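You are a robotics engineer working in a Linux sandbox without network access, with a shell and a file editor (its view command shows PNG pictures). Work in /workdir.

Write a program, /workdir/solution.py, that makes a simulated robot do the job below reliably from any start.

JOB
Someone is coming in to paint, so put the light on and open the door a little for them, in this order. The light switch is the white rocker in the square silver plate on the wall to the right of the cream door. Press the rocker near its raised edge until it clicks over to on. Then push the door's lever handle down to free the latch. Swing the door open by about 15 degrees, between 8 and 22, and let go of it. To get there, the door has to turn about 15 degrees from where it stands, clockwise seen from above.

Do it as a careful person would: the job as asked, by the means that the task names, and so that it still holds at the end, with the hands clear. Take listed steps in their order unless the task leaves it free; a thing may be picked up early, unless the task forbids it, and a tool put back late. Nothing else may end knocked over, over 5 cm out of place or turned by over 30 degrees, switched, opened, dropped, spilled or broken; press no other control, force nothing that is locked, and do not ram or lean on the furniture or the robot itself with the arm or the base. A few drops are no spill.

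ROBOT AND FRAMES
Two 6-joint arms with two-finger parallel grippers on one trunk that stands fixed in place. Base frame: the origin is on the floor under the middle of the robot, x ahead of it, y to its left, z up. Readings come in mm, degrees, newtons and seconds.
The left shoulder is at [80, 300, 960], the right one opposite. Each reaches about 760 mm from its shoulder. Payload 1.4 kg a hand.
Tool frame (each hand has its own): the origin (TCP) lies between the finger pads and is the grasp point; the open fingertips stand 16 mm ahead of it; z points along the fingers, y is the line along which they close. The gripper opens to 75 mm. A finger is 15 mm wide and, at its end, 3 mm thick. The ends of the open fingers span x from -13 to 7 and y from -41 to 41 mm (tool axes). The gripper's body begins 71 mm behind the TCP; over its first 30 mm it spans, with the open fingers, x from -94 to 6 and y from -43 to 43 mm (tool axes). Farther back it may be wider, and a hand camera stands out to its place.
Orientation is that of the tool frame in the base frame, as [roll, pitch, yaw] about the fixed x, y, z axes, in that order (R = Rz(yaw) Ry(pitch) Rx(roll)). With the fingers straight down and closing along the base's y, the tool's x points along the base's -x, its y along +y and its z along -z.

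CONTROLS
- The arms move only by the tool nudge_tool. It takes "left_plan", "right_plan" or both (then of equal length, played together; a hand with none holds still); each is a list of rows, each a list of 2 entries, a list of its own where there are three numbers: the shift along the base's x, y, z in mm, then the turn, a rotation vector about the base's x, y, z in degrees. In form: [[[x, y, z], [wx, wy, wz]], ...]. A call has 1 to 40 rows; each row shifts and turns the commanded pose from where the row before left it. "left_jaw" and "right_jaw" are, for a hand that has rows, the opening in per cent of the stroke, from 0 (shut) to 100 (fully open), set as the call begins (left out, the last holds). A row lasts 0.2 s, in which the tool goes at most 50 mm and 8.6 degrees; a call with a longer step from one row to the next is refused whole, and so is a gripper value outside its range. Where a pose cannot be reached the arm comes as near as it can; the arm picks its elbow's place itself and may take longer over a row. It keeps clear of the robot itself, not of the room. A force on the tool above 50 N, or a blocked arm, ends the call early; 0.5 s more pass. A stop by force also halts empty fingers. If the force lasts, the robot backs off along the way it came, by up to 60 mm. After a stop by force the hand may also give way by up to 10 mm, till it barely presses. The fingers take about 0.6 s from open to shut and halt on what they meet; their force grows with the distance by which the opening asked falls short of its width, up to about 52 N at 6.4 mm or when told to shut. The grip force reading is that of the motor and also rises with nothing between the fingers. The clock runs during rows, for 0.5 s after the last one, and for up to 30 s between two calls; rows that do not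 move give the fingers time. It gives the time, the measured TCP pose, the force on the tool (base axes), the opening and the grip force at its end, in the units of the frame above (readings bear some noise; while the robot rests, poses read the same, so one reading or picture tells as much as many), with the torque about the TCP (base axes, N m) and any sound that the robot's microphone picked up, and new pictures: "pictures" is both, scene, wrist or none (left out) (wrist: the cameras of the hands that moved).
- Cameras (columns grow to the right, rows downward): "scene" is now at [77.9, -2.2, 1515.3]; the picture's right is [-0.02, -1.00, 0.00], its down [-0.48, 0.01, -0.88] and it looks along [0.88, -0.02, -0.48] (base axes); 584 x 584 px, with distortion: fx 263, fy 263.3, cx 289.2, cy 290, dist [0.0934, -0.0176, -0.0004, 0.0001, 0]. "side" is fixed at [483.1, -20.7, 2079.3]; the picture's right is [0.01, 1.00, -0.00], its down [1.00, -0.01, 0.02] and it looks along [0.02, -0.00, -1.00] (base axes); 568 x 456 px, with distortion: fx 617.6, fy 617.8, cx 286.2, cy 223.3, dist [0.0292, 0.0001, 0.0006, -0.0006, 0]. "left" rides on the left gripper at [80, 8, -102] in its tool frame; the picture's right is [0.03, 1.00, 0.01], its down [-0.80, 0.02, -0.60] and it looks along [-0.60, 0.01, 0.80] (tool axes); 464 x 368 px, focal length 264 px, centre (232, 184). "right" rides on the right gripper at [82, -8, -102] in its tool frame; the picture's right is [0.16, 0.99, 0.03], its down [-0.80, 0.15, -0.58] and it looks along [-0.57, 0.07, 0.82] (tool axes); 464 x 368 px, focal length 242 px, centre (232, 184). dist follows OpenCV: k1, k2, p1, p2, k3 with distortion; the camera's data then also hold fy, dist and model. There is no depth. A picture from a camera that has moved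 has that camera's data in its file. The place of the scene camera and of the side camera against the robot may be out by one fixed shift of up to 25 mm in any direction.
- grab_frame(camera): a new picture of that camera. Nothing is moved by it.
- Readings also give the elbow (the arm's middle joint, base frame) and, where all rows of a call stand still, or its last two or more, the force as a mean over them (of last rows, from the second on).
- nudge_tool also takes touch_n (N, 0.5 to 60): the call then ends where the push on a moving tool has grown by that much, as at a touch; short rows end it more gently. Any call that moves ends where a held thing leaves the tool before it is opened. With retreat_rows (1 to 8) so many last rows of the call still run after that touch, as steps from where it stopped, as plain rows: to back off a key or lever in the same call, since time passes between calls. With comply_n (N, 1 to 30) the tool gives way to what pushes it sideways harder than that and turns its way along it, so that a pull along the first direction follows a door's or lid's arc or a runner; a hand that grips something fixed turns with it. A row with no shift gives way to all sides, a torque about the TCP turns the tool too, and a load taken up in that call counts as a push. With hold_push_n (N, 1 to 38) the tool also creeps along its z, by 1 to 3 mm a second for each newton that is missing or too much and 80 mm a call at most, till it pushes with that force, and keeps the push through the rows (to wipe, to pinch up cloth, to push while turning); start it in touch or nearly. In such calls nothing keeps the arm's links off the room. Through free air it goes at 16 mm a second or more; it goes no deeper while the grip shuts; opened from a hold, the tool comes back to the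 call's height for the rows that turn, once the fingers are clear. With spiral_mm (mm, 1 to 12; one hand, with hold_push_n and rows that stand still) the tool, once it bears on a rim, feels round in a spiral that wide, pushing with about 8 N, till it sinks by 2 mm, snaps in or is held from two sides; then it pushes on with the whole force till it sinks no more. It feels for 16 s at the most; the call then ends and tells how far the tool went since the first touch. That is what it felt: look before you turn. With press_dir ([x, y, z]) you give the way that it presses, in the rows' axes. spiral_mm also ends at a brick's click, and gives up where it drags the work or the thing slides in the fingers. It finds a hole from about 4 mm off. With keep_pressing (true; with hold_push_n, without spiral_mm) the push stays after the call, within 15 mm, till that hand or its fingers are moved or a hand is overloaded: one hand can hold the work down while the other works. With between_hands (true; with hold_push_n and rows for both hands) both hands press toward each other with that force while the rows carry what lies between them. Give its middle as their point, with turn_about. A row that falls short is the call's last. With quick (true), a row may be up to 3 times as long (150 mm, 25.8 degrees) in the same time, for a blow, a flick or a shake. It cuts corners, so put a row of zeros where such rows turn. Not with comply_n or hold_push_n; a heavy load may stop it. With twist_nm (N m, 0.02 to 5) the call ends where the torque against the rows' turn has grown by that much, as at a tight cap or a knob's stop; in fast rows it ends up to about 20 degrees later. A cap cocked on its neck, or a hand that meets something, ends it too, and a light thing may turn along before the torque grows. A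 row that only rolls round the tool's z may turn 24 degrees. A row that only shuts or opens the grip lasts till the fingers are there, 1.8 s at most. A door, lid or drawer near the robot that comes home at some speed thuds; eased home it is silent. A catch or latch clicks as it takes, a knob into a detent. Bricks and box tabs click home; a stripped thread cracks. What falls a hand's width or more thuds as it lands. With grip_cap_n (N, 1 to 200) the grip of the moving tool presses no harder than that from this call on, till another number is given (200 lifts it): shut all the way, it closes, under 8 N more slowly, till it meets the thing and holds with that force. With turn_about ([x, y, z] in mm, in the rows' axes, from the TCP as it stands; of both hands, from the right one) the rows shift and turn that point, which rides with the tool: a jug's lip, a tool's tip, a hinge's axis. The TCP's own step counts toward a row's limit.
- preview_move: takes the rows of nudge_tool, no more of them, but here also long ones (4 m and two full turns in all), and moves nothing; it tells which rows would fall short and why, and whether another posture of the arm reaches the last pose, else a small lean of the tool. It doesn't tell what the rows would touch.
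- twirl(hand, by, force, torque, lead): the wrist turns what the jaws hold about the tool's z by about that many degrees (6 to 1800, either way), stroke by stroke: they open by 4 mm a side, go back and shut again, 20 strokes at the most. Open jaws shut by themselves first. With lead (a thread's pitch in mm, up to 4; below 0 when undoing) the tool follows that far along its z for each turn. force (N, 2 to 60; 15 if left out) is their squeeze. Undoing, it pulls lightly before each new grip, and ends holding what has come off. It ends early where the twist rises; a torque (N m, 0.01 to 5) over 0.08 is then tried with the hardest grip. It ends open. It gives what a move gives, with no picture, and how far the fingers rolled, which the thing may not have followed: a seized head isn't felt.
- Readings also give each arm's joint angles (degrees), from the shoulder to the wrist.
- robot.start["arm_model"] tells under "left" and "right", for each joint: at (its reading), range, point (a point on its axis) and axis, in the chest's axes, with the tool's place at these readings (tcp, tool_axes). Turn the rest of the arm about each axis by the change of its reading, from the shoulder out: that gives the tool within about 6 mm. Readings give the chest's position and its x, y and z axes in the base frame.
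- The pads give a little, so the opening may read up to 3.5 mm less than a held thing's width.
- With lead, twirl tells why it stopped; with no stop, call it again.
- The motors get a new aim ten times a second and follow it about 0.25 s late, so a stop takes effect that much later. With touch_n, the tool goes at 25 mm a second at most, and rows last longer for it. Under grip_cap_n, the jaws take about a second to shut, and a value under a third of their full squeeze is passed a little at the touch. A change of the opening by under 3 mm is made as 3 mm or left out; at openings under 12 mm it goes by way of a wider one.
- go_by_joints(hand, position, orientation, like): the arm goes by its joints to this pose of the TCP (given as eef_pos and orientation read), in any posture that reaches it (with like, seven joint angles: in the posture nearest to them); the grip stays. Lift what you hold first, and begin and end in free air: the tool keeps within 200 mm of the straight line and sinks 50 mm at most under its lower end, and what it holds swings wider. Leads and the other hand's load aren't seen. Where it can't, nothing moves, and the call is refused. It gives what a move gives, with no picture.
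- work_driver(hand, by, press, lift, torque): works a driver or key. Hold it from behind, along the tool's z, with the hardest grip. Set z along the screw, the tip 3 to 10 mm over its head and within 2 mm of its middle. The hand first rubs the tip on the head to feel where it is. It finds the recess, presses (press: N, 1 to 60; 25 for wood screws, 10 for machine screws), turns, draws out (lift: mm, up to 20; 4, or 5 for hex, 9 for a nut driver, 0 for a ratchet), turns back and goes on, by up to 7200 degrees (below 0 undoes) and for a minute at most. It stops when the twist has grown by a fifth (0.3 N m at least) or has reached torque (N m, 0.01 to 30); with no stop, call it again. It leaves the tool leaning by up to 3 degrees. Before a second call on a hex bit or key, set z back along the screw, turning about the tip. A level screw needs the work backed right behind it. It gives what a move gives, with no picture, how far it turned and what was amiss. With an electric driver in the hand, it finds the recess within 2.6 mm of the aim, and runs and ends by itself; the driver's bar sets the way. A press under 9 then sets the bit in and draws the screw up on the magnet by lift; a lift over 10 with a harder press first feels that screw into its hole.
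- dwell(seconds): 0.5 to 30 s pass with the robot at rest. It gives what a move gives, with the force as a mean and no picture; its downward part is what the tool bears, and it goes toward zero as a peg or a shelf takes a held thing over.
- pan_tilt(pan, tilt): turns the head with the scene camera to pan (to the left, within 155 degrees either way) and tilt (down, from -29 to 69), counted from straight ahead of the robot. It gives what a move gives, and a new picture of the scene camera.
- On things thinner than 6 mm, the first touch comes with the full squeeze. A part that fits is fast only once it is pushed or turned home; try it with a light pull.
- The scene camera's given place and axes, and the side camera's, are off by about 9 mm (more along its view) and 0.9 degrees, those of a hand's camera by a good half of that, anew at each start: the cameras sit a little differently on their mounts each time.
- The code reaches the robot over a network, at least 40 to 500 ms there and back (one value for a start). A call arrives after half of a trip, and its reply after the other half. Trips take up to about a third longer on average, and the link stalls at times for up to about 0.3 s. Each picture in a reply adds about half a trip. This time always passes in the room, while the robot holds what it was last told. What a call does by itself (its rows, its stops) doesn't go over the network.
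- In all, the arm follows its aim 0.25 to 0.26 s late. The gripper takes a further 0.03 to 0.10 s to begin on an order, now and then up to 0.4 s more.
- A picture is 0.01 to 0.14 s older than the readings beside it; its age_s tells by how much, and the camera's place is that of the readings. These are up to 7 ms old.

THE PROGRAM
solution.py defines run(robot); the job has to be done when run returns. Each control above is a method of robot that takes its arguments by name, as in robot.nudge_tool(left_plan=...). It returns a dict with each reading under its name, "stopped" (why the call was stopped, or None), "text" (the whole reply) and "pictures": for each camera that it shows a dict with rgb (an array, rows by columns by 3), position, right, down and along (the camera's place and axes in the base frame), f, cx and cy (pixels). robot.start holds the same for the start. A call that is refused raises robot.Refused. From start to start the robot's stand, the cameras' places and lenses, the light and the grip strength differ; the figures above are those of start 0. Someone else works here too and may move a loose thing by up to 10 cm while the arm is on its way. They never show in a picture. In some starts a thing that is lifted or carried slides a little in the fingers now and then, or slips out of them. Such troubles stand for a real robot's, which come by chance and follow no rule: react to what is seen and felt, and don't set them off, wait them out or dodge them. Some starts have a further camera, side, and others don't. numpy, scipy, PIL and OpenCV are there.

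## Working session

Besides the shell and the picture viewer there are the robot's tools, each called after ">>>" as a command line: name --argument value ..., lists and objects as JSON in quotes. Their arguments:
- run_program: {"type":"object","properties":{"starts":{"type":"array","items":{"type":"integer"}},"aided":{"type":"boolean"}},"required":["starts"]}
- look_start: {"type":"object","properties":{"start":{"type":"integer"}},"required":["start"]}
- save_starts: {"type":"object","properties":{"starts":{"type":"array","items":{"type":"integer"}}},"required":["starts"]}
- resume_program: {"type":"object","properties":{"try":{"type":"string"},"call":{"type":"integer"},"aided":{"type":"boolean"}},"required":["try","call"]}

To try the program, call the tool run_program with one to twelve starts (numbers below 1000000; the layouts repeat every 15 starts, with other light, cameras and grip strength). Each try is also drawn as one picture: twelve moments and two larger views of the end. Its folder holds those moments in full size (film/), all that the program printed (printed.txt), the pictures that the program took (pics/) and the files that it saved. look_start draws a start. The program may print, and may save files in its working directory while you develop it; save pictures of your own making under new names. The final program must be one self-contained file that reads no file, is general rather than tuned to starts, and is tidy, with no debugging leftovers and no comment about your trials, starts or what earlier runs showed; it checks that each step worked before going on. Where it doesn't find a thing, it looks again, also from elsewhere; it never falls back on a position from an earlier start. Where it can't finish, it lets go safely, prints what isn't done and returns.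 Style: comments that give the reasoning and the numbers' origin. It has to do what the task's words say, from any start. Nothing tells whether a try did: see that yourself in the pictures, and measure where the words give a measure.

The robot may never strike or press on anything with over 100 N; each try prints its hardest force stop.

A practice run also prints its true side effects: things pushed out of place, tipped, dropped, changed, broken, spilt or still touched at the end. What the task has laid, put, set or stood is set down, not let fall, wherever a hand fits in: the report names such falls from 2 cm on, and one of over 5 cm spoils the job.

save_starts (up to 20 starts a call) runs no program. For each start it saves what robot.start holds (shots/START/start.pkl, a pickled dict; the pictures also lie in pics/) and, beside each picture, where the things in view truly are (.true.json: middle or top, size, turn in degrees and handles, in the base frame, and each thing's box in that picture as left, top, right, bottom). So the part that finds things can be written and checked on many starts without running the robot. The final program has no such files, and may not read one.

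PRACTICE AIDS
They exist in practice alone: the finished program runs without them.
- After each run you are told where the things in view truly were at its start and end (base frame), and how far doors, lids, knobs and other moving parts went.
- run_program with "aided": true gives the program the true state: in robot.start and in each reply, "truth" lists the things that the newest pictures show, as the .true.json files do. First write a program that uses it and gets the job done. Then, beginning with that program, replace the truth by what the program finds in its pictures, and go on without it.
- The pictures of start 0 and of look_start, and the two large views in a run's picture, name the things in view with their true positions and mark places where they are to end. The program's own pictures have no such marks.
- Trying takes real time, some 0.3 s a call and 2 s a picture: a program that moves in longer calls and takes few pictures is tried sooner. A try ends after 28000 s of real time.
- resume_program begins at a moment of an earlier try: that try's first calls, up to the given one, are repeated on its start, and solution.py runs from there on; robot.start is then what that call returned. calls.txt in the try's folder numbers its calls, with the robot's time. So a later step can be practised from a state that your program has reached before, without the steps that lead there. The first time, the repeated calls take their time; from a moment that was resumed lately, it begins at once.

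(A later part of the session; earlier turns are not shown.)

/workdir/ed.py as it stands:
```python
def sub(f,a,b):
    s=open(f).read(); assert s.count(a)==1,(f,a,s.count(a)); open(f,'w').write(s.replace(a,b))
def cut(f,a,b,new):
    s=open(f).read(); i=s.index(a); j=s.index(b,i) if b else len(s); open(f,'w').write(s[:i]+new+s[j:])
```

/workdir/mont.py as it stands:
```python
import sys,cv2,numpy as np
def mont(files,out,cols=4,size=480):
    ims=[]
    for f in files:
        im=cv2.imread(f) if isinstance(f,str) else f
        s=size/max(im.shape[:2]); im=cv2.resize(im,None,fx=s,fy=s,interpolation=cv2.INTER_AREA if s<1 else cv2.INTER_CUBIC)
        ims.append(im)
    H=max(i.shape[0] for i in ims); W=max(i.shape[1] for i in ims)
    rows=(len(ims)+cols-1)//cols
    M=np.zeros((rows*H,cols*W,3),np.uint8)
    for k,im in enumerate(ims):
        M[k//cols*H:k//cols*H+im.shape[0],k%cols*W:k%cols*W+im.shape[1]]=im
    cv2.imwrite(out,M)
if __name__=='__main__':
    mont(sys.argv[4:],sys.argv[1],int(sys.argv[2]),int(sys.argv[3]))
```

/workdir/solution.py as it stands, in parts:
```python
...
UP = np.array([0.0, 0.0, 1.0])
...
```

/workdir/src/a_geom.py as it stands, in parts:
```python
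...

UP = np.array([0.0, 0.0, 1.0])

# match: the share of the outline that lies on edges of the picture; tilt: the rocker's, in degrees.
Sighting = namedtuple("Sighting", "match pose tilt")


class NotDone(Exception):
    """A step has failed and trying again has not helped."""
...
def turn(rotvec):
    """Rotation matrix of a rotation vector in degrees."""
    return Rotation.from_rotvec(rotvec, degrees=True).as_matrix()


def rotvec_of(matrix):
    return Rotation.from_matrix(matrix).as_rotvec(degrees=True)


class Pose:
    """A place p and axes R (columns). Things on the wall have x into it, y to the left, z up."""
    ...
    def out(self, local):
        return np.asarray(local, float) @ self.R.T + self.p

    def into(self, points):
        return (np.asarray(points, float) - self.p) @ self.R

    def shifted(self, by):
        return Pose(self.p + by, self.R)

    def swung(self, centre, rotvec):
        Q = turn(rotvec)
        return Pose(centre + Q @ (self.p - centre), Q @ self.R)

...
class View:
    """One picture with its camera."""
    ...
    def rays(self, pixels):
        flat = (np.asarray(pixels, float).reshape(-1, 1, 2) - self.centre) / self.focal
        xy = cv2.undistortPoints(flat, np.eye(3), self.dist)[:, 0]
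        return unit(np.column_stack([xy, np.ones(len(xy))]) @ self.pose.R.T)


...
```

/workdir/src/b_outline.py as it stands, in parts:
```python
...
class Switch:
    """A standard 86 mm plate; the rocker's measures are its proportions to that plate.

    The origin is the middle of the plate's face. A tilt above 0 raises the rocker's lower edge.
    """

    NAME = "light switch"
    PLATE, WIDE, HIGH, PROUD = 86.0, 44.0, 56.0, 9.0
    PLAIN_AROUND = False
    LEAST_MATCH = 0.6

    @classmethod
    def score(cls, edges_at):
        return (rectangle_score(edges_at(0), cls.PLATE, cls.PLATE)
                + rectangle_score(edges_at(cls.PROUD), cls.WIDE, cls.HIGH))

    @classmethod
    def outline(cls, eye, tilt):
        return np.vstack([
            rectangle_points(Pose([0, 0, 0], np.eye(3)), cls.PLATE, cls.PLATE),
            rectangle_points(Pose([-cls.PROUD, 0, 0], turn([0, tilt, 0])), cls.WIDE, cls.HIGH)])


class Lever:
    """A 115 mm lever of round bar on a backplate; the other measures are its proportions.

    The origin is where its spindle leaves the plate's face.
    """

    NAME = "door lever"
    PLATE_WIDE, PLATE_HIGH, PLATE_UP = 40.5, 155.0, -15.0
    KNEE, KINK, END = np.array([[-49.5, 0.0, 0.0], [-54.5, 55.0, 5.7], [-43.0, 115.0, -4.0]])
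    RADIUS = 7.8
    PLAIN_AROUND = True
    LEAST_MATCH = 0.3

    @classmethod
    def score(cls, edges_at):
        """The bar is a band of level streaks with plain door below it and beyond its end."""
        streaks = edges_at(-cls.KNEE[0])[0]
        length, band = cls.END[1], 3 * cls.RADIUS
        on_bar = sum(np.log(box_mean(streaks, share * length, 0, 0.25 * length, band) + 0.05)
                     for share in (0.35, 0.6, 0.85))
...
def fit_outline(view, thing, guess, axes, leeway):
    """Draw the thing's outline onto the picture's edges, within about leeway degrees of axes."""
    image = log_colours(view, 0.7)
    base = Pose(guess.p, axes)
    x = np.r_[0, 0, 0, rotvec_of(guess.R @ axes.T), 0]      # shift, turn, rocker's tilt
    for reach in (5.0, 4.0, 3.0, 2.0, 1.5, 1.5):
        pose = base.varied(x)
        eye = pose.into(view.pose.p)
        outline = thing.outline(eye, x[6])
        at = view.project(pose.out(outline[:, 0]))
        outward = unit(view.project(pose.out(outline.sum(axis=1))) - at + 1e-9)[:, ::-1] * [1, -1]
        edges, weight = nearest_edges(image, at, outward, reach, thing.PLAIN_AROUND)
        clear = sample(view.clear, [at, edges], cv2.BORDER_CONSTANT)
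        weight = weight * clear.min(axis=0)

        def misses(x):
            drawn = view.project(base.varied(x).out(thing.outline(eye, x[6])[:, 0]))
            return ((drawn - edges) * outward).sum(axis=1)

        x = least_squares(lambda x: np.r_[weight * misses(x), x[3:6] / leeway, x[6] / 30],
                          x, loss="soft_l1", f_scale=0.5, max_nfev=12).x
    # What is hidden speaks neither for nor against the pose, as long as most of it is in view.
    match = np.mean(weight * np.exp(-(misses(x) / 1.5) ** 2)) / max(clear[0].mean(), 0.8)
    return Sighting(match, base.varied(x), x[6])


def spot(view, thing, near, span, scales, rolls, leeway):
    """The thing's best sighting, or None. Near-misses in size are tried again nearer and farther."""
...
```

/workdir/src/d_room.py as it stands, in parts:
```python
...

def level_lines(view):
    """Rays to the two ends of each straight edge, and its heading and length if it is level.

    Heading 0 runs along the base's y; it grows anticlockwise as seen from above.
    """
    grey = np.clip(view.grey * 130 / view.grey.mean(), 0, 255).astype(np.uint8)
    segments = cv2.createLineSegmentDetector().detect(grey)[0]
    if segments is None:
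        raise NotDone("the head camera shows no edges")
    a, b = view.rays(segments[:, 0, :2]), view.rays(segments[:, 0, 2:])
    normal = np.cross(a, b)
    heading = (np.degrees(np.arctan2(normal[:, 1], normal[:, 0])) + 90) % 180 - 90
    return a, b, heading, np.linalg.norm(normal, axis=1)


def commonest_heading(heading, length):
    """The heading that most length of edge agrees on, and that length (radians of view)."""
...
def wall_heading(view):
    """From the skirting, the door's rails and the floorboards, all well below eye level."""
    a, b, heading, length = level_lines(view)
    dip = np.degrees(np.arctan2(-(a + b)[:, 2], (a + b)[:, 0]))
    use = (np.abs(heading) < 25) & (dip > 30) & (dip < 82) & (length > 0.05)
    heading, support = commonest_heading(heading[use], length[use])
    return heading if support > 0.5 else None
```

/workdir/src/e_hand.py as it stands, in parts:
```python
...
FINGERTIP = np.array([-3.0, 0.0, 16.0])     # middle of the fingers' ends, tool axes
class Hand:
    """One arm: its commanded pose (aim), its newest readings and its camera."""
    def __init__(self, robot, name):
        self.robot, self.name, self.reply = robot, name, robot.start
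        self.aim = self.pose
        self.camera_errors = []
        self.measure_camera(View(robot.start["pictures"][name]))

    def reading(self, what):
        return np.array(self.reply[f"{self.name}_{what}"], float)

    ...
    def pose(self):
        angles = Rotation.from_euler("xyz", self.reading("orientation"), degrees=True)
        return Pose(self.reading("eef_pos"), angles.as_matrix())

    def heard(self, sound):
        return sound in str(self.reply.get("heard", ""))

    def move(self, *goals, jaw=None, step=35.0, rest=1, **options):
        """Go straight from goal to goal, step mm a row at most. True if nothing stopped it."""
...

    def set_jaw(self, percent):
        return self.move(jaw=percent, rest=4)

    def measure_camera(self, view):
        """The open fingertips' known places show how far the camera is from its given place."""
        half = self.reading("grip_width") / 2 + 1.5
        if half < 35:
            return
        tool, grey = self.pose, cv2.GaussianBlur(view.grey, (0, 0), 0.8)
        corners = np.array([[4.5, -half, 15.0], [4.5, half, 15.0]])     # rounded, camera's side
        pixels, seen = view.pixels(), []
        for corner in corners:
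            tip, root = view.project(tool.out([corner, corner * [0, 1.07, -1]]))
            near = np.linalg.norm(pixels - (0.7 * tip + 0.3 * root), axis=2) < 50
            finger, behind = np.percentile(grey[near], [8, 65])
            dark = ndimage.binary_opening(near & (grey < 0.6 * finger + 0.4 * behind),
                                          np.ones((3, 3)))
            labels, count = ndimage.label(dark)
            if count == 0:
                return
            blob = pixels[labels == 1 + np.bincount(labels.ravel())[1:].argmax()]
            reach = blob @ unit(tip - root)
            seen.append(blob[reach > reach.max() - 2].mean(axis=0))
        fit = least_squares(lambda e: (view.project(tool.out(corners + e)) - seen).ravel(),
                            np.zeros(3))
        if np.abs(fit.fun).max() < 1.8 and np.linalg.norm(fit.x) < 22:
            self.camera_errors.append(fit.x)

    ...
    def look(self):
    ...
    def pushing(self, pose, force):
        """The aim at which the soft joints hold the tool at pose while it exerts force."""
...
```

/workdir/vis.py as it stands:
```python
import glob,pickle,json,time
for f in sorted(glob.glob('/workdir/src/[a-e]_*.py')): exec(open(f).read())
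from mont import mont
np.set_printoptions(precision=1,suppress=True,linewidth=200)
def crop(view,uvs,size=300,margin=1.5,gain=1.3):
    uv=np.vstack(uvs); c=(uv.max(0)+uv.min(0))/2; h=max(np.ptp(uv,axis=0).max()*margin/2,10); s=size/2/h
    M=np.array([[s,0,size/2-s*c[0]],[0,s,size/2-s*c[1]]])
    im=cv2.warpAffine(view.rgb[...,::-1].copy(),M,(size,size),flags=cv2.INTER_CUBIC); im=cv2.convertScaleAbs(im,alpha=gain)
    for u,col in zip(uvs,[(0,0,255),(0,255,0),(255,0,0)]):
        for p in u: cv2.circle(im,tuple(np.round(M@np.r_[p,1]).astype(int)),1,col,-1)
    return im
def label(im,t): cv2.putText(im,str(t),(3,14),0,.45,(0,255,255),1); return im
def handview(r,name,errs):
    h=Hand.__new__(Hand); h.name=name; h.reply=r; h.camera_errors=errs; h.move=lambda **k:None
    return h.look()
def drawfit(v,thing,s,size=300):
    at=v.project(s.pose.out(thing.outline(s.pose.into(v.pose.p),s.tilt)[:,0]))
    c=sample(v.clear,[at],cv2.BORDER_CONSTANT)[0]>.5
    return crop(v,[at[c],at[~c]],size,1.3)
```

View /workdir/pics/a.png

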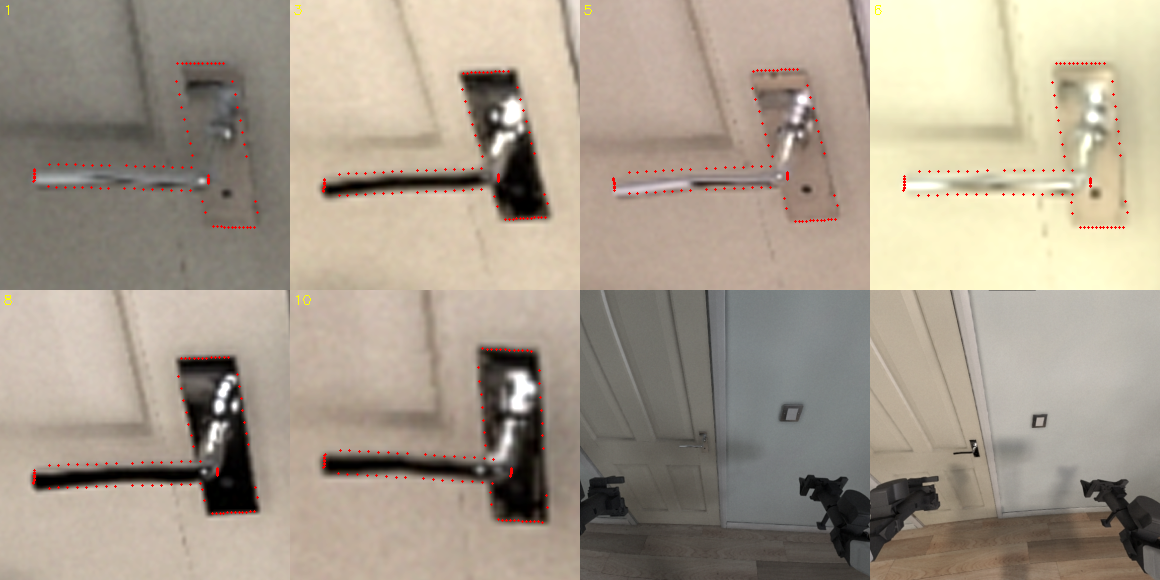

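```bash
cd /workdir && cat > t9.py <<'E'
from vis import *
Switch.LEAST_MATCH=0; Lever.LEAST_MATCH=0
ims=[];full=[]
for i in (1,3,5,6,8,10):
    log=pickle.load(open(f'runs/004_start{i}/log.pkl','rb'))
    sc=[r for t,k,r in log if 'scene' in r.get('pictures',{})]
    v1=View(sc[-1]['pictures']['scene'])
    W=turn(UP*wall_heading(v1))
    near=Pose([700,150,1030],W)
    for off in ([0,-700,-500],[0,700,-300],[0,0,-600]):
        n=near.shifted(off)
        f=spot(v1,Lever,n,250,np.geomspace(.88,1.14,7),[0],1.5)
        g=spot(v1,Switch,n,250,np.geomspace(.72,1.45,13),[0],2)
        print('   false',round(f.match,2),f.pose.p,rotvec_of(f.pose.R@W.T),round(g.match,2),g.pose.p,rotvec_of(g.pose.R@W.T),round(g.tilt))
E
python3 t9.py
```

```text
   false 0.2 [ 609.9 -609.5  704.4] [  1.1 -21.   -0.2] 0.99 [ 58918.5 -53333.7 -91817.2] [ 0. -0.  0.] 0
   false 0.36 [659.5 661.7 820.3] [-4.9  5.3  0.3] 0.81 [1509.7 1874.2 -477.4] [-0.4  5.9 -6.7] 38
   false 0.4 [ 1425.8   946.5 -1514.5] [-0.2  0.1  0.5] 0.8 [1083.8  313.5 -420.2] [  0.1 -21.4   2.6] -6
   false 0.4 [  998.5 -1144.7    91.1] [-0.7  0.4 -3.9] 1.0 [ 53181.2 -61532.2 -91573.5] [ 0. -0. -0.] -1
   false 0.63 [ 6209649.4 10953993.8 -7424417.4] [-0.  0. -0.] 0.71 [561.4 596.9 766.2] [  0.3  15.8 -10.5] 7
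   false 0.46 [ 2523.1   433.2 -3998.7] [ 0.  -0.8  0. ] 0.86 [1139.5  157.1 -913.5] [ -0.1 -23.3  -0.2] 18
   false 0.42 [ 1302.4 -1147.7  -247.5] [-0.4  0.2  2.2] 0.74 [ 612.9 -480.5  745.2] [-0.2  2.5  0.7] 4
   false 0.29 [650.2 655.1 656.4] [ 2.5  0.3 -0. ] 0.73 [682.2 759.2 609.6] [-0.8 20.5 -1.5] -19
   false 0.46 [ 979.2  307.5 -528.6] [-0.   2.6 -0.1] 0.44 [623.2 329.9 375.1] [-1.1  1.7 -0.1] 7
   false 0.41 [ 1289.8 -1367.   -362.8] [ 0.5  5.9 -0.8] 0.99 [  60534.8  -63283.9 -102120.4] [ 0. -0. -0.] 0
   false 0.29 [1349.9 1275.  -168.9] [-0.2  0.   0.5] 0.93 [ 9.3e+07  1.2e+08 -1.3e+08] [-0. -0. -0.] 0
   false 0.5 [ 2543.5   773.7 -3508.4] [-0.1  0.1  0.3] 0.75 [718.7 241.6 187.1] [  0.9 -16.7   0.9] -9
   false 0.28 [  864.3 -1012.9   283.8] [ 0.2 -1.6 19.4] 0.76 [ 511.8 -563.   828.8] [5.8 1.5 4.4] 2
   false 0.0 [555.7 882.8 843.9] [0. 0. 0.] 0.71 [1029.5 1046.5  268.5] [-0.4 12.9 -1.4] 50
   false 0.36 [1155.4  420.4 -671.3] [0.4 0.1 0.2] 0.42 [876.7 119.2 170. ] [ 0.4  0.5 -1.2] -8
   false 0.28 [ 560.3 -589.4  727.1] [30.5 -0.3  8.6] 1.0 [  90999.3  -94428.9 -145306.4] [ 0. -0. -0.] 0
   false 0.37 [1634.3 1809.8 -657.7] [-0.2  0.2  1.6] 0.77 [1347.1 1483.9 -243.8] [ 0.5  2.  -0.2] 21
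   false 0.38 [624.   -5.1 319.8] [ 0.  -0.   0.2] 0.95 [ 3672678.4  -361388.2 -8085067.9] [-0. -0. -0.] 0
```

```bash
cd /workdir && python3 - <<'E'
from ed import *
f='src/b_outline.py'
sub(f,'''    # What is hidden speaks neither''','''    # An outline that had to shrink, grow or twist much has only crept onto some other edges.
    if (np.linalg.norm(x[:3]) > 0.15 * np.linalg.norm(guess.p - view.pose.p)
            or np.linalg.norm(x[3:6]) > 4 * leeway):
        return Sighting(0.0, guess, 0.0)
    # What is hidden speaks neither''')
sub(f,'LEAST_MATCH = 0.6','LEAST_MATCH = 0.7')
sub(f,'LEAST_MATCH = 0.3','LEAST_MATCH = 0.33')
f='src/e_hand.py'
sub(f,'''        self.aim = self.pose
        self.camera_errors = []
''','''        self.aim = self.home = self.pose
        self.trim = np.zeros(3)         # how far beyond a place to aim so as to come to rest on it
        self.camera_errors = []
''')
sub(f,'''    def set_jaw(self, percent):
        return self.move(jaw=percent, rest=4)
''','''    def travel(self, *goals, **options):
        """A move through free air, where any stop means that something is in the way."""
        if not self.move(*goals, **options):
            raise NotDone(f"the {self.name} arm was stopped: {self.reply['stopped']}")

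    def creep(self, goal):
        """A slow step that learns the arm's sag. Returns how many mm the fingers lag behind."""
        free = self.move(goal.shifted(self.trim), step=6.0, rest=2)
        miss = self.pose.into(goal.p)
        self.trim = np.clip(self.trim + 0.6 * self.pose.R[:, :2] @ miss[:2], -20, 20)
        return miss[2] if free else np.inf

    def set_jaw(self, percent):
        self.move(jaw=percent, rest=5)
''')
f='src/d_room.py'
cut(f,'def level_lines','','''def commonest_heading(view, about, wanted=lambda rays: True):
    """The heading, within 25 degrees of about, that most length of level edge agrees on, or None.

    Heading 0 runs along the base's y; it grows anticlockwise as seen from above. Only edges well
    below eye level tell their heading sharply.
    """
    grey = np.clip(view.grey * 130 / view.grey.mean(), 0, 255).astype(np.uint8)
    segments = cv2.createLineSegmentDetector().detect(grey)[0]
    if segments is None:
        return None
    a, b = view.rays(segments[:, 0, :2]), view.rays(segments[:, 0, 2:])
    normal = np.cross(a, b)
    length = np.linalg.norm(normal, axis=1)         # in radians of view
    heading = (np.degrees(np.arctan2(normal[:, 1], normal[:, 0])) + 90) % 180 - 90
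    dip = np.degrees(np.arctan2(-(a + b)[:, 2], (a + b)[:, 0]))
    use = ((np.abs(heading - about) < 25) & (dip > 30) & (dip < 82) & (length > 0.05)
           & wanted(a) & wanted(b))
    if not use.any():
        return None
    votes = np.exp(-0.5 * (heading[use, None] - heading[use]) ** 2) * length[use]
    best = votes[votes.sum(axis=1).argmax()]
    return best @ heading[use] / best.sum() if best.sum() > 0.4 else None


def door_angle_seen(view, hinge, expected):
    """How far the door's rails and lower edge are turned from the wall (hinge's axes), or None."""
    leaf = hinge.swung(hinge.p, CLOCKWISE * expected)
    eye = leaf.into(view.pose.p)

    def on_leaf(rays):
        hits = view.pose.p + rays * -eye[0] / np.maximum(rays @ leaf.R[:, :1], 1e-3)
        from_hinge = -leaf.into(hits)[:, 1]
        return (from_hinge > 0) & (from_hinge < DOOR_WIDE + 30) & (hits[:, 2] > -60)

    wall = rotvec_of(hinge.R)[2]
    heading = commonest_heading(view, wall - expected, on_leaf)
    return None if heading is None else wall - heading
''')
sub('src/a_geom.py','UP = np.array([0.0, 0.0, 1.0])\n','''UP = np.array([0.0, 0.0, 1.0])
CLOCKWISE = -UP
DOOR_GOAL, DOOR_LEEWAY = 15.0, 4.0      # degrees; the job allows 7, and measuring takes up the rest
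DOOR_WIDE, BACKSET = 762.0, 44.0        # a standard inner door, and its spindle from its edge
''')
E
cat > src/f_job.py <<'E'


# ---------------------------------------------------------------- finding things

HEAD_TURNS = ((0, 35), (-20, 30), (20, 40), (0, 20), (0, 50))       # pan, tilt
SIDESTEPS = ((0, 0, 0), (10, 25, -15), (10, -25, -15), (30, 0, -40))        # mm, tool axes


def head_view(robot, pan, tilt):
    return View(robot.pan_tilt(pan=pan, tilt=tilt)["pictures"]["scene"])


def look_round(robot, find, turns=HEAD_TURNS):
    """What find makes of the head camera's picture, turning the head till it makes anything."""
    results = (find(head_view(robot, pan, tilt)) for pan, tilt in turns)
    return next((result for result in results if result is not None), None)


def look_closer(hand, thing, near, stand, doubt):
    """Sight the thing with the hand at or beside stand; it has to be within doubt mm of near."""
    for sidestep in SIDESTEPS:
        hand.travel(Pose(stand.out(sidestep), stand.R))
        seen = spot(hand.look(), thing, near, 200, np.geomspace(0.68, 1.4, 14), (-6, 0, 6), 5)
        if seen and np.linalg.norm(seen.pose.p - near.p) < doubt:
            return seen
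    raise NotDone(f"the {hand.name} hand's camera does not find the {thing.NAME}")


def stand_off(pose, gap):
    """Back from pose and a little to the camera's side, which keeps the work in its picture."""
    return Pose(pose.out([0.2 * gap, 0, -gap]), pose.R)


# ---------------------------------------------------------------- the light
#
# The head camera and the arm's readings are each some centimetres out, but a hand's camera is
# fixed to its fingers. So the hand closes in by stages, keeping its attitude, and looks anew at
# each. Every stage is a gap and a doubt, in mm; the doubt shrinks with the distance last seen from.

SWITCH_STAGES = ((170, 150), (75, 60), (30, 25))
LEVER_STAGES = ((160, 150), (100, 70), (70, 35))
MOST_LAG = 14.0     # mm; along the fingers the arm yields about 0.6 mm a newton, so some 25 N


def find_switch(robot):
    def find(view):
        heading = commonest_heading(view, 0)        # of skirting, door rails and floorboards
        if heading is None:
            return None
        # All of a wall that the right arm could work on: 0.5 to 1 m ahead, about switch height.
        near = Pose([700, -150, 1200], turn(UP * heading))
        seen = spot(view, Switch, near, 450, np.geomspace(0.72, 1.45, 13), (0,), 2)
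        return seen and seen._replace(pose=Pose(seen.pose.p, near.R))

    seen = look_round(robot, find)
    if seen is None:
        raise NotDone("the head camera does not find the light switch")
    return seen


def pressing_pose(sightings, wall):
    """Shut fingers just touching the rocker 7 mm from its raised edge.

    A flat fingertip would only lay the rocker flat. Leaning by twice the rocker's 7 degrees of
    tilt keeps the corner next to that edge in the lead till it has gone over.
    """
    edge = -1 if np.median([seen.tilt for seen in sightings]) > 0 else 1
    R = wall @ turn([0, 90 + 14 * edge, 0])
    corner = FINGERTIP - [7.5 * edge, 0, 0]
    place = sightings[-1].pose.out([-Switch.PROUD - 2.5, 0, edge * (Switch.HIGH / 2 - 7)])
    return Pose(place - R @ corner, R)


def press(hand, touch):
    """Creep in by 3 mm steps till the rocker clicks or will not yield. True if it clicked."""
    hand.set_jaw(0)
    for depth in (-20, -13, *range(-9, 31, 3)):
        lag = hand.creep(Pose(touch.out([0, 0, depth]), touch.R))
        if hand.heard("click") or lag > MOST_LAG:
            break
    return hand.heard("click")


def put_light_on(robot, hand, first):
    wall, sightings, clicked = first.pose.R, [first], False
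    unlit = head_view(robot, *HEAD_TURNS[0]).grey.mean()

    def look_from(gap, doubt):
        stand = stand_off(pressing_pose(sightings, wall), gap)
        return look_closer(hand, Switch, Pose(sightings[-1].pose.p, wall), stand, doubt)

    for _ in range(3):
        for stage in SWITCH_STAGES:
            sightings.append(look_from(*stage))
        touch = pressing_pose(sightings, wall)
        clicked = press(hand, touch) or clicked
        hand.travel(stand_off(touch, 40), step=15.0)
        hand.set_jaw(100)
        flipped = look_from(*SWITCH_STAGES[1]).tilt * np.median([s.tilt for s in sightings]) < 0
        hand.travel(stand_off(touch, SWITCH_STAGES[0][0]), hand.home)
        brighter = head_view(robot, *HEAD_TURNS[0]).grey.mean() > 1.08 * unlit
        if brighter or (clicked and flipped):
            return
    raise NotDone("the rocker did not click over to on")


# ---------------------------------------------------------------- the door

HINGE = np.array([0.0, DOOR_WIDE - BACKSET, 0.0])       # from the spindle: a lever points to it
AJAR = 4.0          # degrees at which the door's edge, with the latch, has left the frame
MOST_PUSH = 36.0    # newtons; a stiff lever takes up to 32


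def find_lever(robot, hand, switch):
    """The door lies in the switch's wall, to its left; the arm is first taken out of the view."""
    near = Pose(switch.out([0, 400, -150]), switch.R)
    for rise in (0, -200):
        hand.travel(Pose(hand.home.p + [0, 100, 130 + rise], gripping_pose(near).R))
        seen = look_round(robot, lambda view: spot(view, Lever, near, 400,
                                                   np.geomspace(0.86, 1.16, 8), (0,), 1.5))
        if seen:
            return Pose(seen.pose.p, switch.R)
    raise NotDone("the head camera does not find the door's lever")


def gripping_pose(lever):
    """Fingers above and below the bar, far out on it for leverage and 7 mm past it for hold.

    The camera is on the hinge's side, where it sees the whole lever. Pointing 25 degrees down
    keeps the wrist within its range from the pressed lever to the open door.
    """
    R = lever.R @ turn([0, 90 + 25, 0]) @ turn([0, 0, 90])
    return Pose(lever.out(Lever.GRIP) + 7 * R[:, 2], R)


class Slipped(Exception):
    """The hand has not got the lever, or not well enough; a new grip may do better."""


class Hold:
    """One grip on the lever. The hand's roll tells the lever's angle, its travel the door's."""

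    def __init__(self, hand, lever, door):
        self.hand, self.lever, self.door_at_grip = hand, lever, door
        self.grip, self.down, self.door = None, 0.0, door

    def take(self):
        hand = self.hand
        hand.set_jaw(100)
        for gap, doubt in LEVER_STAGES:
            stand = stand_off(gripping_pose(self.lever), gap)
            seen = look_closer(hand, Lever, self.lever, stand, doubt).pose
            self.lever = self.lever.shifted(seen.out(Lever.GRIP) - self.lever.out(Lever.GRIP))
        hand.set_jaw(75)
        goal = gripping_pose(self.lever)
        for depth in (-50, -32, -16, 0):
            if hand.creep(Pose(goal.out([0, 0, depth]), goal.R)) > MOST_LAG:
                raise Slipped("the fingers met something on their way round the lever")
        hand.set_jaw(0)
        self.grip = hand.pose
        self.feel()

    def feel(self):
        if not 5 < self.hand.reading("grip_width") < 4 * Lever.RADIUS:
            raise Slipped("the lever is not between the fingers")
        pose, hinge = self.hand.pose, self.lever.out(HINGE)
        was, now = (complex(*(p - hinge)[:2]) for p in (self.grip.p, pose.p))
        swing = np.angle(was / now, deg=True)
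        self.door = self.door_at_grip + swing
        self.down = -rotvec_of(turn(UP * swing) @ pose.R @ self.grip.R.T) @ self.lever.R[:, 0]

    def carried(self, pose, by):
        return pose.swung(self.lever.out(HINGE), CLOCKWISE * by)

    def go(self, *aims, step):
        if not self.hand.move(*(aim.shifted(self.hand.trim) for aim in aims), step=step, rest=2):
            raise Slipped(f"the arm was stopped: {self.hand.reply['stopped']}")
        self.feel()

    def bear(self, push, door):
        """Push along the lever's arc with so many newtons while drawing the door to that angle.

        Starting from where the hand is lets the lever itself lead it round the spindle.
        """
        lever = self.carried(self.lever, door - self.door_at_grip)
        along_arc = lever.R @ turn([-self.down, 0, 0]) @ -UP
        self.go(self.hand.pushing(self.carried(self.hand.pose, door - self.door), push * along_arc),
                step=8.0)

    def unlatch(self):
        """Lever down to its stop, door just out of the frame, lever gently up again."""
        push, before = 0.0, 0.0
        # Levers turn by some 40 degrees; well down and yielding no more, it is at its stop.
        while self.down < 38 and (self.down < 28 or self.down - before > 1.5) and push < MOST_PUSH:
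            push, before = push + 3, self.down
            self.bear(push, self.door_at_grip)
        door = self.door
        while self.door < AJAR:
            door += 0.7
            if door - self.door > 2.2:      # 25 mm at the lever: more pull would be forcing it
                raise Slipped("the door does not come with the lever down")
            self.bear(push, door)
        for push in np.arange(push - 3, -1, -3):
            self.bear(push, AJAR + 1)

    def swing(self):
        """Along the door's arc, slowly enough that it does not run on, then make up the lag."""
        aim = DOOR_GOAL
        self.go(*(self.carried(self.grip, door - self.door_at_grip)
                  for door in np.linspace(self.door, aim, 5)), step=7.0)
        for _ in range(2):
            if abs(DOOR_GOAL - self.door) > 1:
                aim += np.clip(DOOR_GOAL - self.door, -1, 1)
                self.go(self.carried(self.grip, aim - self.door_at_grip), step=4.0)


def let_go(hand):
    """Take the load off first, so that neither hand nor lever springs, then draw straight back."""
    hand.move(hand.pose.shifted(hand.trim), step=6.0)
    hand.set_jaw(75)
    here = hand.pose
    hand.creep(Pose(here.out([0, 0, -20]), here.R))
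    hand.move(Pose(here.out([0, 0, -100]) + hand.trim, here.R), step=15.0)


def open_door(robot, hand, lever):
    hinge = Pose(lever.out(HINGE), lever.R)
    door, trouble = 0.0, None
    for _ in range(4):
        hold = Hold(hand, lever.swung(hinge.p, CLOCKWISE * door), door)
        try:
            hold.take()
            if door < AJAR:
                hold.unlatch()
            hold.swing()
        except Slipped as why:
            trouble = why
        let_go(hand)
        seen = look_round(robot, lambda view: door_angle_seen(view, hinge, hold.door),
                          ((25, 45), (40, 50), (10, 55)))
        door = hold.door if seen is None else max(seen, 0.0)
        if abs(door - DOOR_GOAL) < DOOR_LEEWAY:
            return door
    raise NotDone(f"it stands at {door:.0f} degrees; {trouble or 'it does not stay where it is put'}")


def run(robot):
    right, left = Hand(robot, "right"), Hand(robot, "left")
    hand, undone = right, "the light is not on and the door is not open"
    try:
        switch = find_switch(robot)
        put_light_on(robot, right, switch)
        hand, undone = left, "the light is on, but the door is not open as asked"
        door = open_door(robot, left, find_lever(robot, left, switch.pose))
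        print(f"Done: the light is on and the door stands open by {door:.0f} degrees.")
    except (NotDone, robot.Refused) as why:
        print(f"Not done: {undone} ({why}).")
        let_go(hand)
E
python3 - <<'E'
import sys; sys.path.insert(0,'/workdir')
from ed import *
sub('/workdir/src/b_outline.py','    RADIUS = 7.8\n','    RADIUS = 7.8\n    GRIP = KINK + 0.42 * (END - KINK)       # leaves two fingers\' widths of bar to spare\n')
E
cat > dev_wrap.py <<'E'


import pickle as _pickle, traceback as _tb
np.set_printoptions(precision=1,suppress=True,linewidth=220)
class _Rec:
    def __init__(s,robot): s._r=robot; s.start=robot.start; s.Refused=robot.Refused; s.log=[('start',{},robot.start)]
    def __getattr__(s,k):
        f=getattr(s._r,k)
        def g(**kw):
            r=f(**kw); tag='/'.join(x.name for x in _tb.extract_stack()[:-1] if x.name not in('run','_run','move') and (x.name in globals() or hasattr(Hand,x.name) or hasattr(Hold,x.name)))
            s.log.append((tag+':'+k,dict(kw),r))
            if k=='nudge_tool':
                h='left' if 'left_plan' in kw else 'right'
                extra={k:v for k,v in r.items() if k not in s.start and k!='truth' and 'mean force' not in k and 'joints allow' not in k}
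                print(len(s.log)-1,tag[-34:],r['clock'],np.array(r[h+'_eef_pos']),'F',np.array(r.get(h+'_mean force',r[h+'_force'])),'w',r[h+'_grip_width'],[t['now'] for t in r.get('truth',[])],r['stopped'] or '',extra or '')
            return r
        return g
_spot=spot
def spot(view,thing,near,*a):
    least=thing.LEAST_MATCH; thing.LEAST_MATCH=-1; s=_spot(view,thing,near,*a); thing.LEAST_MATCH=least
    print('   SPOT',thing.NAME,round(s.match,2),s.pose.out(getattr(thing,'GRIP',[0,0,0])),'moved',s.pose.p-near.p,'rot',rotvec_of(s.pose.R@near.R.T),'tilt',round(s.tilt,1))
    _spots.append((len(_rec.log)-1,thing.NAME,(near.p,near.R),(view.pose.p,view.pose.R),s.match,(s.pose.p,s.pose.R),s.tilt))
    return s if s.match>=least else None
_seen=door_angle_seen
def door_angle_seen(view,hinge,expected):
    a=_seen(view,hinge,expected); print('   DOORSEEN',a,'expected',expected); return a
_feel=Hold.feel
def _f(s):
    _feel(s); print('   FEEL down %.1f door %.1f'%(s.down,s.door),'trim',s.hand.trim)
Hold.feel=_f
_hv=head_view
def head_view(*a):
    v=_hv(*a); print('   HEAD',a[1:],round(float(v.grey.mean()),1)); return v
_run=run; _spots=[]
def run(robot):
    global _rec
    _rec=_Rec(robot)
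    try: _run(_rec)
    finally:
        _pickle.dump(_rec.log,open('log.pkl','wb')); _pickle.dump(_spots,open('spots.pkl','wb'))
E
cat > mk.sh <<'E'
#!/bin/bash
cd /workdir; cat src/*.py > solution.py; [ "$1" = dev ] && cat dev_wrap.py $2 >> solution.py; python3 -c "import solution"; wc -l solution.py
E
chmod +x mk.sh; ./mk.sh dev; python3 - <<'E'
import json,numpy as np
for i in range(20):
    t={th['name']:th for th in json.load(open(f'/workdir/shots/{i}/pics/000_scene.true.json'))['things']}
    L=t['door lever'];print(i,np.linalg.norm(np.array(L['handles'][0])-L['pivot']).round(1),np.linalg.norm(np.array(t['door']['pivot'])-L['pivot']).round(),t['door']['now'],L['now'],end=' | ')
E
```

```text
770 solution.py
0 90.3 720.0 0.0 -0.0 | 1 91.4 721.0 0.0 -0.0 | 2 91.5 720.0 0.0 -0.0 | 3 90.5 720.0 0.0 -0.0 | 4 90.0 720.0 0.0 -0.0 | 5 90.5 720.0 0.0 -0.0 | 6 90.8 721.0 0.0 -0.0 | 7 90.6 721.0 0.0 -0.0 | 8 90.5 720.0 0.0 -0.0 | 9 90.5 720.0 0.0 -0.0 | 10 90.2 720.0 0.0 -0.0 | 11 91.4 721.0 0.0 -0.0 | 12 90.8 721.0 0.0 -0.0 | 13 90.8 720.0 0.0 -0.0 | 14 90.8 721.0 0.0 -0.0 | 15 90.3 720.0 0.0 -0.0 | 16 91.4 721.0 0.0 -0.0 | 17 91.5 720.0 0.0 -0.0 | 18 90.5 720.0 0.0 -0.0 | 19 90.0 720.0 0.0 -0.0 | 
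```

>>> run_program --starts '[1,6,5]' --aided true

```text
start 1: the program ran to its end; ended at 331 s after 166 calls; force stops 0; side effects: none; picture: runs/005_start1/film.png
truly, at the start (base frame, mm): light switch rocker middle [660.0, -311.0, 1193.0], turned to -7.0 degrees (shut -7.0, open 7.0); door lever middle [717.0, 149.0, 1021.0], turned to -0.0 degrees (shut 0.0, open 40.0); door middle [728.0, 437.0, 999.0], turned to 0.0 degrees (shut 0.0, open 100.0)
truly, at the end (base frame, mm): light switch rocker middle [660.0, -311.0, 1193.0], turned to 7.0 degrees (shut -7.0, open 7.0); door lever middle [503.0, 184.0, 1021.0], turned to -0.0 degrees (shut 0.0, open 40.0); door middle [604.0, 454.0, 999.0], turned to 18.3 degrees (shut 0.0, open 100.0)
truly, parts that move: light switch rocker turns from -7 (shut) to 7 (open) degrees: -7 at the start, -7 to 7 on the way, 7 at the end; door lever turns from 0 (shut) to 40 (open) degrees: -0 at the start, -0 to 40 on the way, -0 at the end; door turns from 0 (shut) to 100 (open) degrees: 0 at the start, 0 to 18.9 on the way, 18.3 at the end
2.1 159.8 947.4] F [-1.2  4.   9.2] w 11.9 [7.0, 39.9, 6.5]  {'the left forearm leant on something, up to 15 N': '', 'stops so far': 3}
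   FEEL down 26.8 door 3.7 trim [16.4  7.1 17.6]
153 open_door/unlatch/bear/go 304.1 [572.4 160.3 948.1] F [-2.   3.8  7.1] w 11.9 [7.0, 39.9, 6.5]  {'the left forearm leant on something, up to 15 N': '', 'stops so far': 3}
   FEEL down 26.7 door 3.7 trim [16.4  7.1 17.6]
154 open_door/unlatch/bear/go 305.7 [574.7 160.4 948.4] F [-0.9  1.8  5.9] w 11.9 [7.0, 40.0, 6.4]  {'the left forearm leant on something, up to 25 N': '', 'stops so far': 3}
   FEEL down 26.8 door 3.5 trim [16.4  7.1 17.6]
155 open_door/unlatch/bear/go 307.3 [573.6 161.4 949.1] F [6.2 0.3 6.7] w 11.9 [7.0, 39.8, 6.5]  {'the left forearm leant on something, up to 23 N': '', 'stops so far': 3}
   FEEL down 26.6 door 3.6 trim [16.4  7.1 17.6]
156 open_door/unlatch/bear/go 308.8 [574.3 162.  949.4] F [ 3.4 -0.4  3.8] w 11.9 [7.0, 39.8, 6.5]  {'the left forearm leant on something, up to 18 N': '', 'stops so far': 3}
   FEEL down 26.4 door 3.5 trim [16.4  7.1 17.6]
157 open_door/unlatch/bear/go 310.4 [575.  163.4 950.2] F [ 1.  -2.   0.4] w 11.9 [7.0, 39.8, 6.5]  {'the left forearm leant on something, up to 24 N': '', 'stops so far': 3}
   FEEL down 26.4 door 3.5 trim [16.4  7.1 17.6]
158 open_door/unlatch/bear/go 312.1 [576.3 166.9 952. ] F [ 2.7 -2.8  0.1] w 11.9 [7.0, 38.4, 6.5]  {'the left forearm leant on something, up to 31 N': '', 'stops so far': 3}
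   FEEL down 25.3 door 3.4 trim [16.4  7.1 17.6]
159 open_door/swing/go 319.3 [ 467.4  234.2 1002.4] F [6.1 0.4 0.1] w 12.2 [7.0, 1.3, 18.9]  {'the left forearm leant on something, up to 17 N': '', 'stops so far': 3}
   FEEL down -3.7 door 14.2 trim [16.4  7.1 17.6]
160 open_door/let_go 320.6 [ 471.1  234.2 1001.5] F [-4.  -3.7  0.2] w 11.9 [7.0, 1.3, 18.6]  {'stops so far': 3}
161 open_door/let_go/set_jaw 322.6 [ 473.2  240.5 1004.1] F [-3.2 -0.1 -1.2] w 56.7 [7.0, -0.0, 18.3]  {'heard': 'thud', 'stops so far': 3}
162 open_door/let_go/creep 324.5 [ 466.2  252.9 1014.9] F [-0.  -0.5 -3.4] w 56.7 [7.0, -0.0, 18.3]  {'stops so far': 3}
163 open_door/let_go 326.6 [ 402.4  263.3 1063.3] F [ 2.2  1.3 -0.8] w 56.7 [7.0, -0.0, 18.3]  {'stops so far': 3}
   HEAD (25, 45) 132.0
   DOORSEEN None expected 14.236927122975573
   HEAD (40, 50) 131.9
   DOORSEEN None expected 14.236927122975573
   HEAD (10, 55) 117.8
   DOORSEEN None expected 14.236927122975573
Done: the light is on and the door stands open by 14 degrees.

start 6: the program ran to its end; ended at 203 s after 100 calls; force stops 1, the hardest at 50 N; side effects: none; picture: runs/005_start6/film.png
truly, at the start (base frame, mm): light switch rocker middle [651.0, -284.0, 1200.0], turned to -7.0 degrees (shut -7.0, open 7.0); door lever middle [680.0, 178.0, 1028.0], turned to -0.0 degrees (shut 0.0, open 40.0); door middle [675.0, 466.0, 1006.0], turned to 0.0 degrees (shut 0.0, open 100.0)
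truly, at the end (base frame, mm): light switch rocker middle [651.0, -284.0, 1200.0], turned to 7.0 degrees (shut -7.0, open 7.0); door lever middle [494.0, 193.0, 1028.0], turned to -0.0 degrees (shut 0.0, open 40.0); door middle [567.0, 472.0, 1006.0], turned to 15.8 degrees (shut 0.0, open 100.0)
truly, parts that move: light switch rocker turns from -7 (shut) to 7 (open) degrees: -7 at the start, -7 to 7 on the way, 7 at the end; door lever turns from 0 (shut) to 40 (open) degrees: -0 at the start, -0 to 40 on the way, -0 at the end; door turns from 0 (shut) to 100 (open) degrees: 0 at the start, 0 to 15.8 on the way, 15.8 at the end
est at 50 N'}
   FEEL down 14.6 door 5.0 trim [ 8.9  5.5 15.7]
87 open_door/unlatch/bear/go 175.5 [554.8 206.9 959.6] F [ 0.6  2.3 19.3] w 15.9 [7.0, 40.0, 4.4]  {'stops so far': '2, the hardest at 50 N'}
   FEEL down 14.8 door 4.9 trim [ 8.9  5.5 15.7]
88 open_door/unlatch/bear/go 177.2 [554.6 207.1 961.2] F [ 2.1  1.  17. ] w 15.9 [7.0, 40.0, 4.5]  {'stops so far': '2, the hardest at 50 N'}
   FEEL down 14.9 door 5.0 trim [ 8.9  5.5 15.7]
89 open_door/unlatch/bear/go 179.0 [555.  207.3 961.7] F [ 2.   0.2 14.4] w 15.9 [7.0, 40.0, 4.5]  {'stops so far': '2, the hardest at 50 N'}
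   FEEL down 15.0 door 4.9 trim [ 8.9  5.5 15.7]
90 open_door/unlatch/bear/go 180.8 [555.  207.5 962.6] F [ 2.5  0.5 10.8] w 15.9 [7.0, 40.0, 4.6]  {'stops so far': '2, the hardest at 50 N'}
   FEEL down 15.2 door 4.9 trim [ 8.9  5.5 15.7]
91 open_door/unlatch/bear/go 182.5 [554.  208.2 963.5] F [ 3.4 -0.8  9.1] w 15.7 [7.0, 39.8, 4.8]  {'stops so far': '2, the hardest at 50 N'}
   FEEL down 15.2 door 5.0 trim [ 8.9  5.5 15.7]
92 open_door/unlatch/bear/go 184.3 [553.7 210.8 964.7] F [-0.7 -0.6  5. ] w 15.7 [7.0, 39.1, 4.9]  {'stops so far': '2, the hardest at 50 N'}
   FEEL down 14.9 door 5.1 trim [ 8.9  5.5 15.7]
93 open_door/unlatch/bear/go 186.1 [553.6 214.5 968.3] F [ 2.6 -1.1  4.6] w 15.7 [7.0, 36.2, 5.0]  {'stops so far': '2, the hardest at 50 N'}
   FEEL down 13.8 door 5.2 trim [ 8.9  5.5 15.7]
94 open_door/unlatch/bear/go 187.9 [555.5 220.1 977. ] F [-3.5 -0.9  0.8] w 15.7 [7.0, 29.9, 4.9]  {'stops so far': '2, the hardest at 50 N'}
   FEEL down 11.6 door 5.1 trim [ 8.9  5.5 15.7]
95 open_door/swing/go 193.9 [ 448.1  258.8 1014.1] F [ 5.1 -1.4 -0.4] w 15.4 [7.0, -0.0, 15.6]  {'heard': 'thud', 'stops so far': '2, the hardest at 50 N'}
   FEEL down 1.3 door 15.2 trim [ 8.9  5.5 15.7]
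96 open_door/let_go 195.1 [ 446.   259.7 1013.9] F [-1.  -5.3 -2. ] w 15.4 [7.0, -0.0, 15.8]  {'stops so far': '2, the hardest at 50 N'}
97 open_door/let_go/set_jaw 197.2 [ 446.7  266.1 1016.3] F [ 0.4 -1.5 -1.2] w 56.7 [7.0, -0.0, 15.8]  {'stops so far': '2, the hardest at 50 N'}
98 open_door/let_go/creep 199.4 [ 431.6  279.7 1032.6] F [ 2.6 -2.3  0.3] w 56.7 [7.0, -0.0, 15.8]  {'stops so far': '2, the hardest at 50 N'}
99 open_door/let_go 201.6 [ 359.6  293.2 1063.5] F [-1.  -2.5 -2.4] w 56.7 [7.0, -0.0, 15.8]  {'stops so far': '2, the hardest at 50 N'}
   HEAD (25, 45) 172.6
   DOORSEEN 16.0591931189738 expected 15.195417261197102
Done: the light is on and the door stands open by 16 degrees.

start 5: the program ran to its end; ended at 269 s after 140 calls; force stops 0; side effects: none; picture: runs/005_start5/film.png
truly, at the start (base frame, mm): light switch rocker middle [739.0, -168.0, 1185.0], turned to -7.0 degrees (shut -7.0, open 7.0); door lever middle [736.0, 295.0, 1013.0], turned to -0.0 degrees (shut 0.0, open 40.0); door middle [710.0, 582.0, 991.0], turned to 0.0 degrees (shut 0.0, open 100.0)
truly, at the end (base frame, mm): light switch rocker middle [739.0, -168.0, 1185.0], turned to 7.0 degrees (shut -7.0, open 7.0); door lever middle [736.0, 295.0, 1013.0], turned to -0.0 degrees (shut 0.0, open 40.0); door middle [710.0, 582.0, 991.0], turned to -0.0 degrees (shut 0.0, open 100.0)
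truly, parts that move: light switch rocker turns from -7 (shut) to 7 (open) degrees: -7 at the start, -7 to 7 on the way, 7 at the end; door lever turns from 0 (shut) to 40 (open) degrees: -0 at the start, -0 to 40 on the way, -0 at the end; door turns from 0 (shut) to 100 (open) degrees: 0 at the start, 0 to 0.1 on the way, -0 at the end
2  0.4] w 75.1 [7.0, -0.0, 0.1]  {'stops so far': 3}
122 open_door/take/look_closer/look 232.7 [588.8 305.6 983.5] F [-4.9  1.  -0.3] w 75.1 [7.0, -0.0, 0.1]  {'stops so far': 3}
   SPOT door lever 0.5 [674.5 326.  999.9] moved [-8.   2.8  4.8] rot [-2.5  0.2 -0.7] tilt 0.0
123 open_door/take/look_closer/travel 235.2 [608.1 305.1 972.3] F [-5.8  1.  -0.3] w 75.1 [7.0, -0.0, 0.1]  {'stops so far': 3}
124 open_door/take/look_closer/look 236.0 [608.1 305.  972.4] F [-4.3  0.8  0.4] w 75.1 [7.0, -0.0, 0.1]  {'stops so far': 3}
   SPOT door lever 0.49 [ 676.4  329.1 1003.5] moved [-1.   1.   4.5] rot [-1.4  1.1 -2.1] tilt 0.0
125 open_door/take/set_jaw 239.4 [608.8 305.1 972.6] F [-3.6  0.4  0.1] w 55.9 [7.0, -0.0, 0.1]  {'stops so far': 3}
126 open_door/take/creep 242.0 [641.4 307.5 972.9] F [-11.7  -0.6  -0.9] w 55.6 [7.0, -0.0, -0.0]  {'stops so far': 3}
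127 open_door/take/creep 243.8 [654.2 312.8 958. ] F [-14.8  -0.5  -1.1] w 55.6 [7.0, -0.0, -0.0]  {'stops so far': 3}
128 open_door/take/creep 245.4 [662.6 313.  944.3] F [-18.6  -1.4  -1.6] w 55.4 [7.0, -0.0, -0.0]  {'stops so far': 3}
129 open_door/take/creep 247.1 [675.7 315.  927.5] F [-12.8  -0.9  -2.7] w 55.6 [7.0, -0.0, -0.0]  {'stops so far': 3}
130 open_door/take/set_jaw 249.1 [693.6 315.5 957. ] F [-5.3 -0.5 -1.5] w 0.0 [7.0, -0.0, -0.0]  {'stops so far': 3}
131 open_door/let_go 251.5 [696.2 311.6 948.8] F [-37.8   3.5   6.5] w 0.0 [7.0, -0.0, -0.0]  {'stops so far': 3}
132 open_door/let_go/set_jaw 254.0 [679.9 313.4 922.7] F [-8.6  0.2 -1.3] w 55.6 [7.0, -0.0, -0.0]  {'stops so far': 3}
133 open_door/let_go/creep 256.4 [682.2 303.  909.8] F [ 1.3 -0.   0.2] w 55.9 [7.0, -0.0, -0.0]  {'stops so far': 3}
134 open_door/let_go 258.5 [616.5 297.8 946.3] F [ 4.8 -0.9 -0.1] w 55.9 [7.0, -0.0, -0.0]  {'stops so far': 3}
   HEAD (25, 45) 133.1
   DOORSEEN None expected 1.886854546861208
   HEAD (40, 50) 128.9
   DOORSEEN 0.025997899587204998 expected 1.886854546861208
Not done: the light is on, but the door is not open as asked (it stands at 0 degrees; the lever is not between the fingers).
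137 let_go 263.4 [628.  286.2 914.6] F [-5.3  1.3 -0.2] w 55.9 [7.0, -0.0, -0.0]  {'stops so far': 3}
138 let_go/set_jaw 265.0 [628.  286.2 914.6] F [-4.3  1.   0.4] w 55.9 [7.0, -0.0, -0.0]  {'stops so far': 3}
139 let_go/creep 266.9 [628.4 275.4 899. ] F [-1.4  0.7  1.1] w 55.9 [7.0, -0.0, -0.0]  {'stops so far': 3}
140 let_go 268.9 [569.4 272.2 942.1] F [ 4.1  1.  -1. ] w 55.9 [7.0, -0.0, -0.0]  {'stops so far': 3}
```

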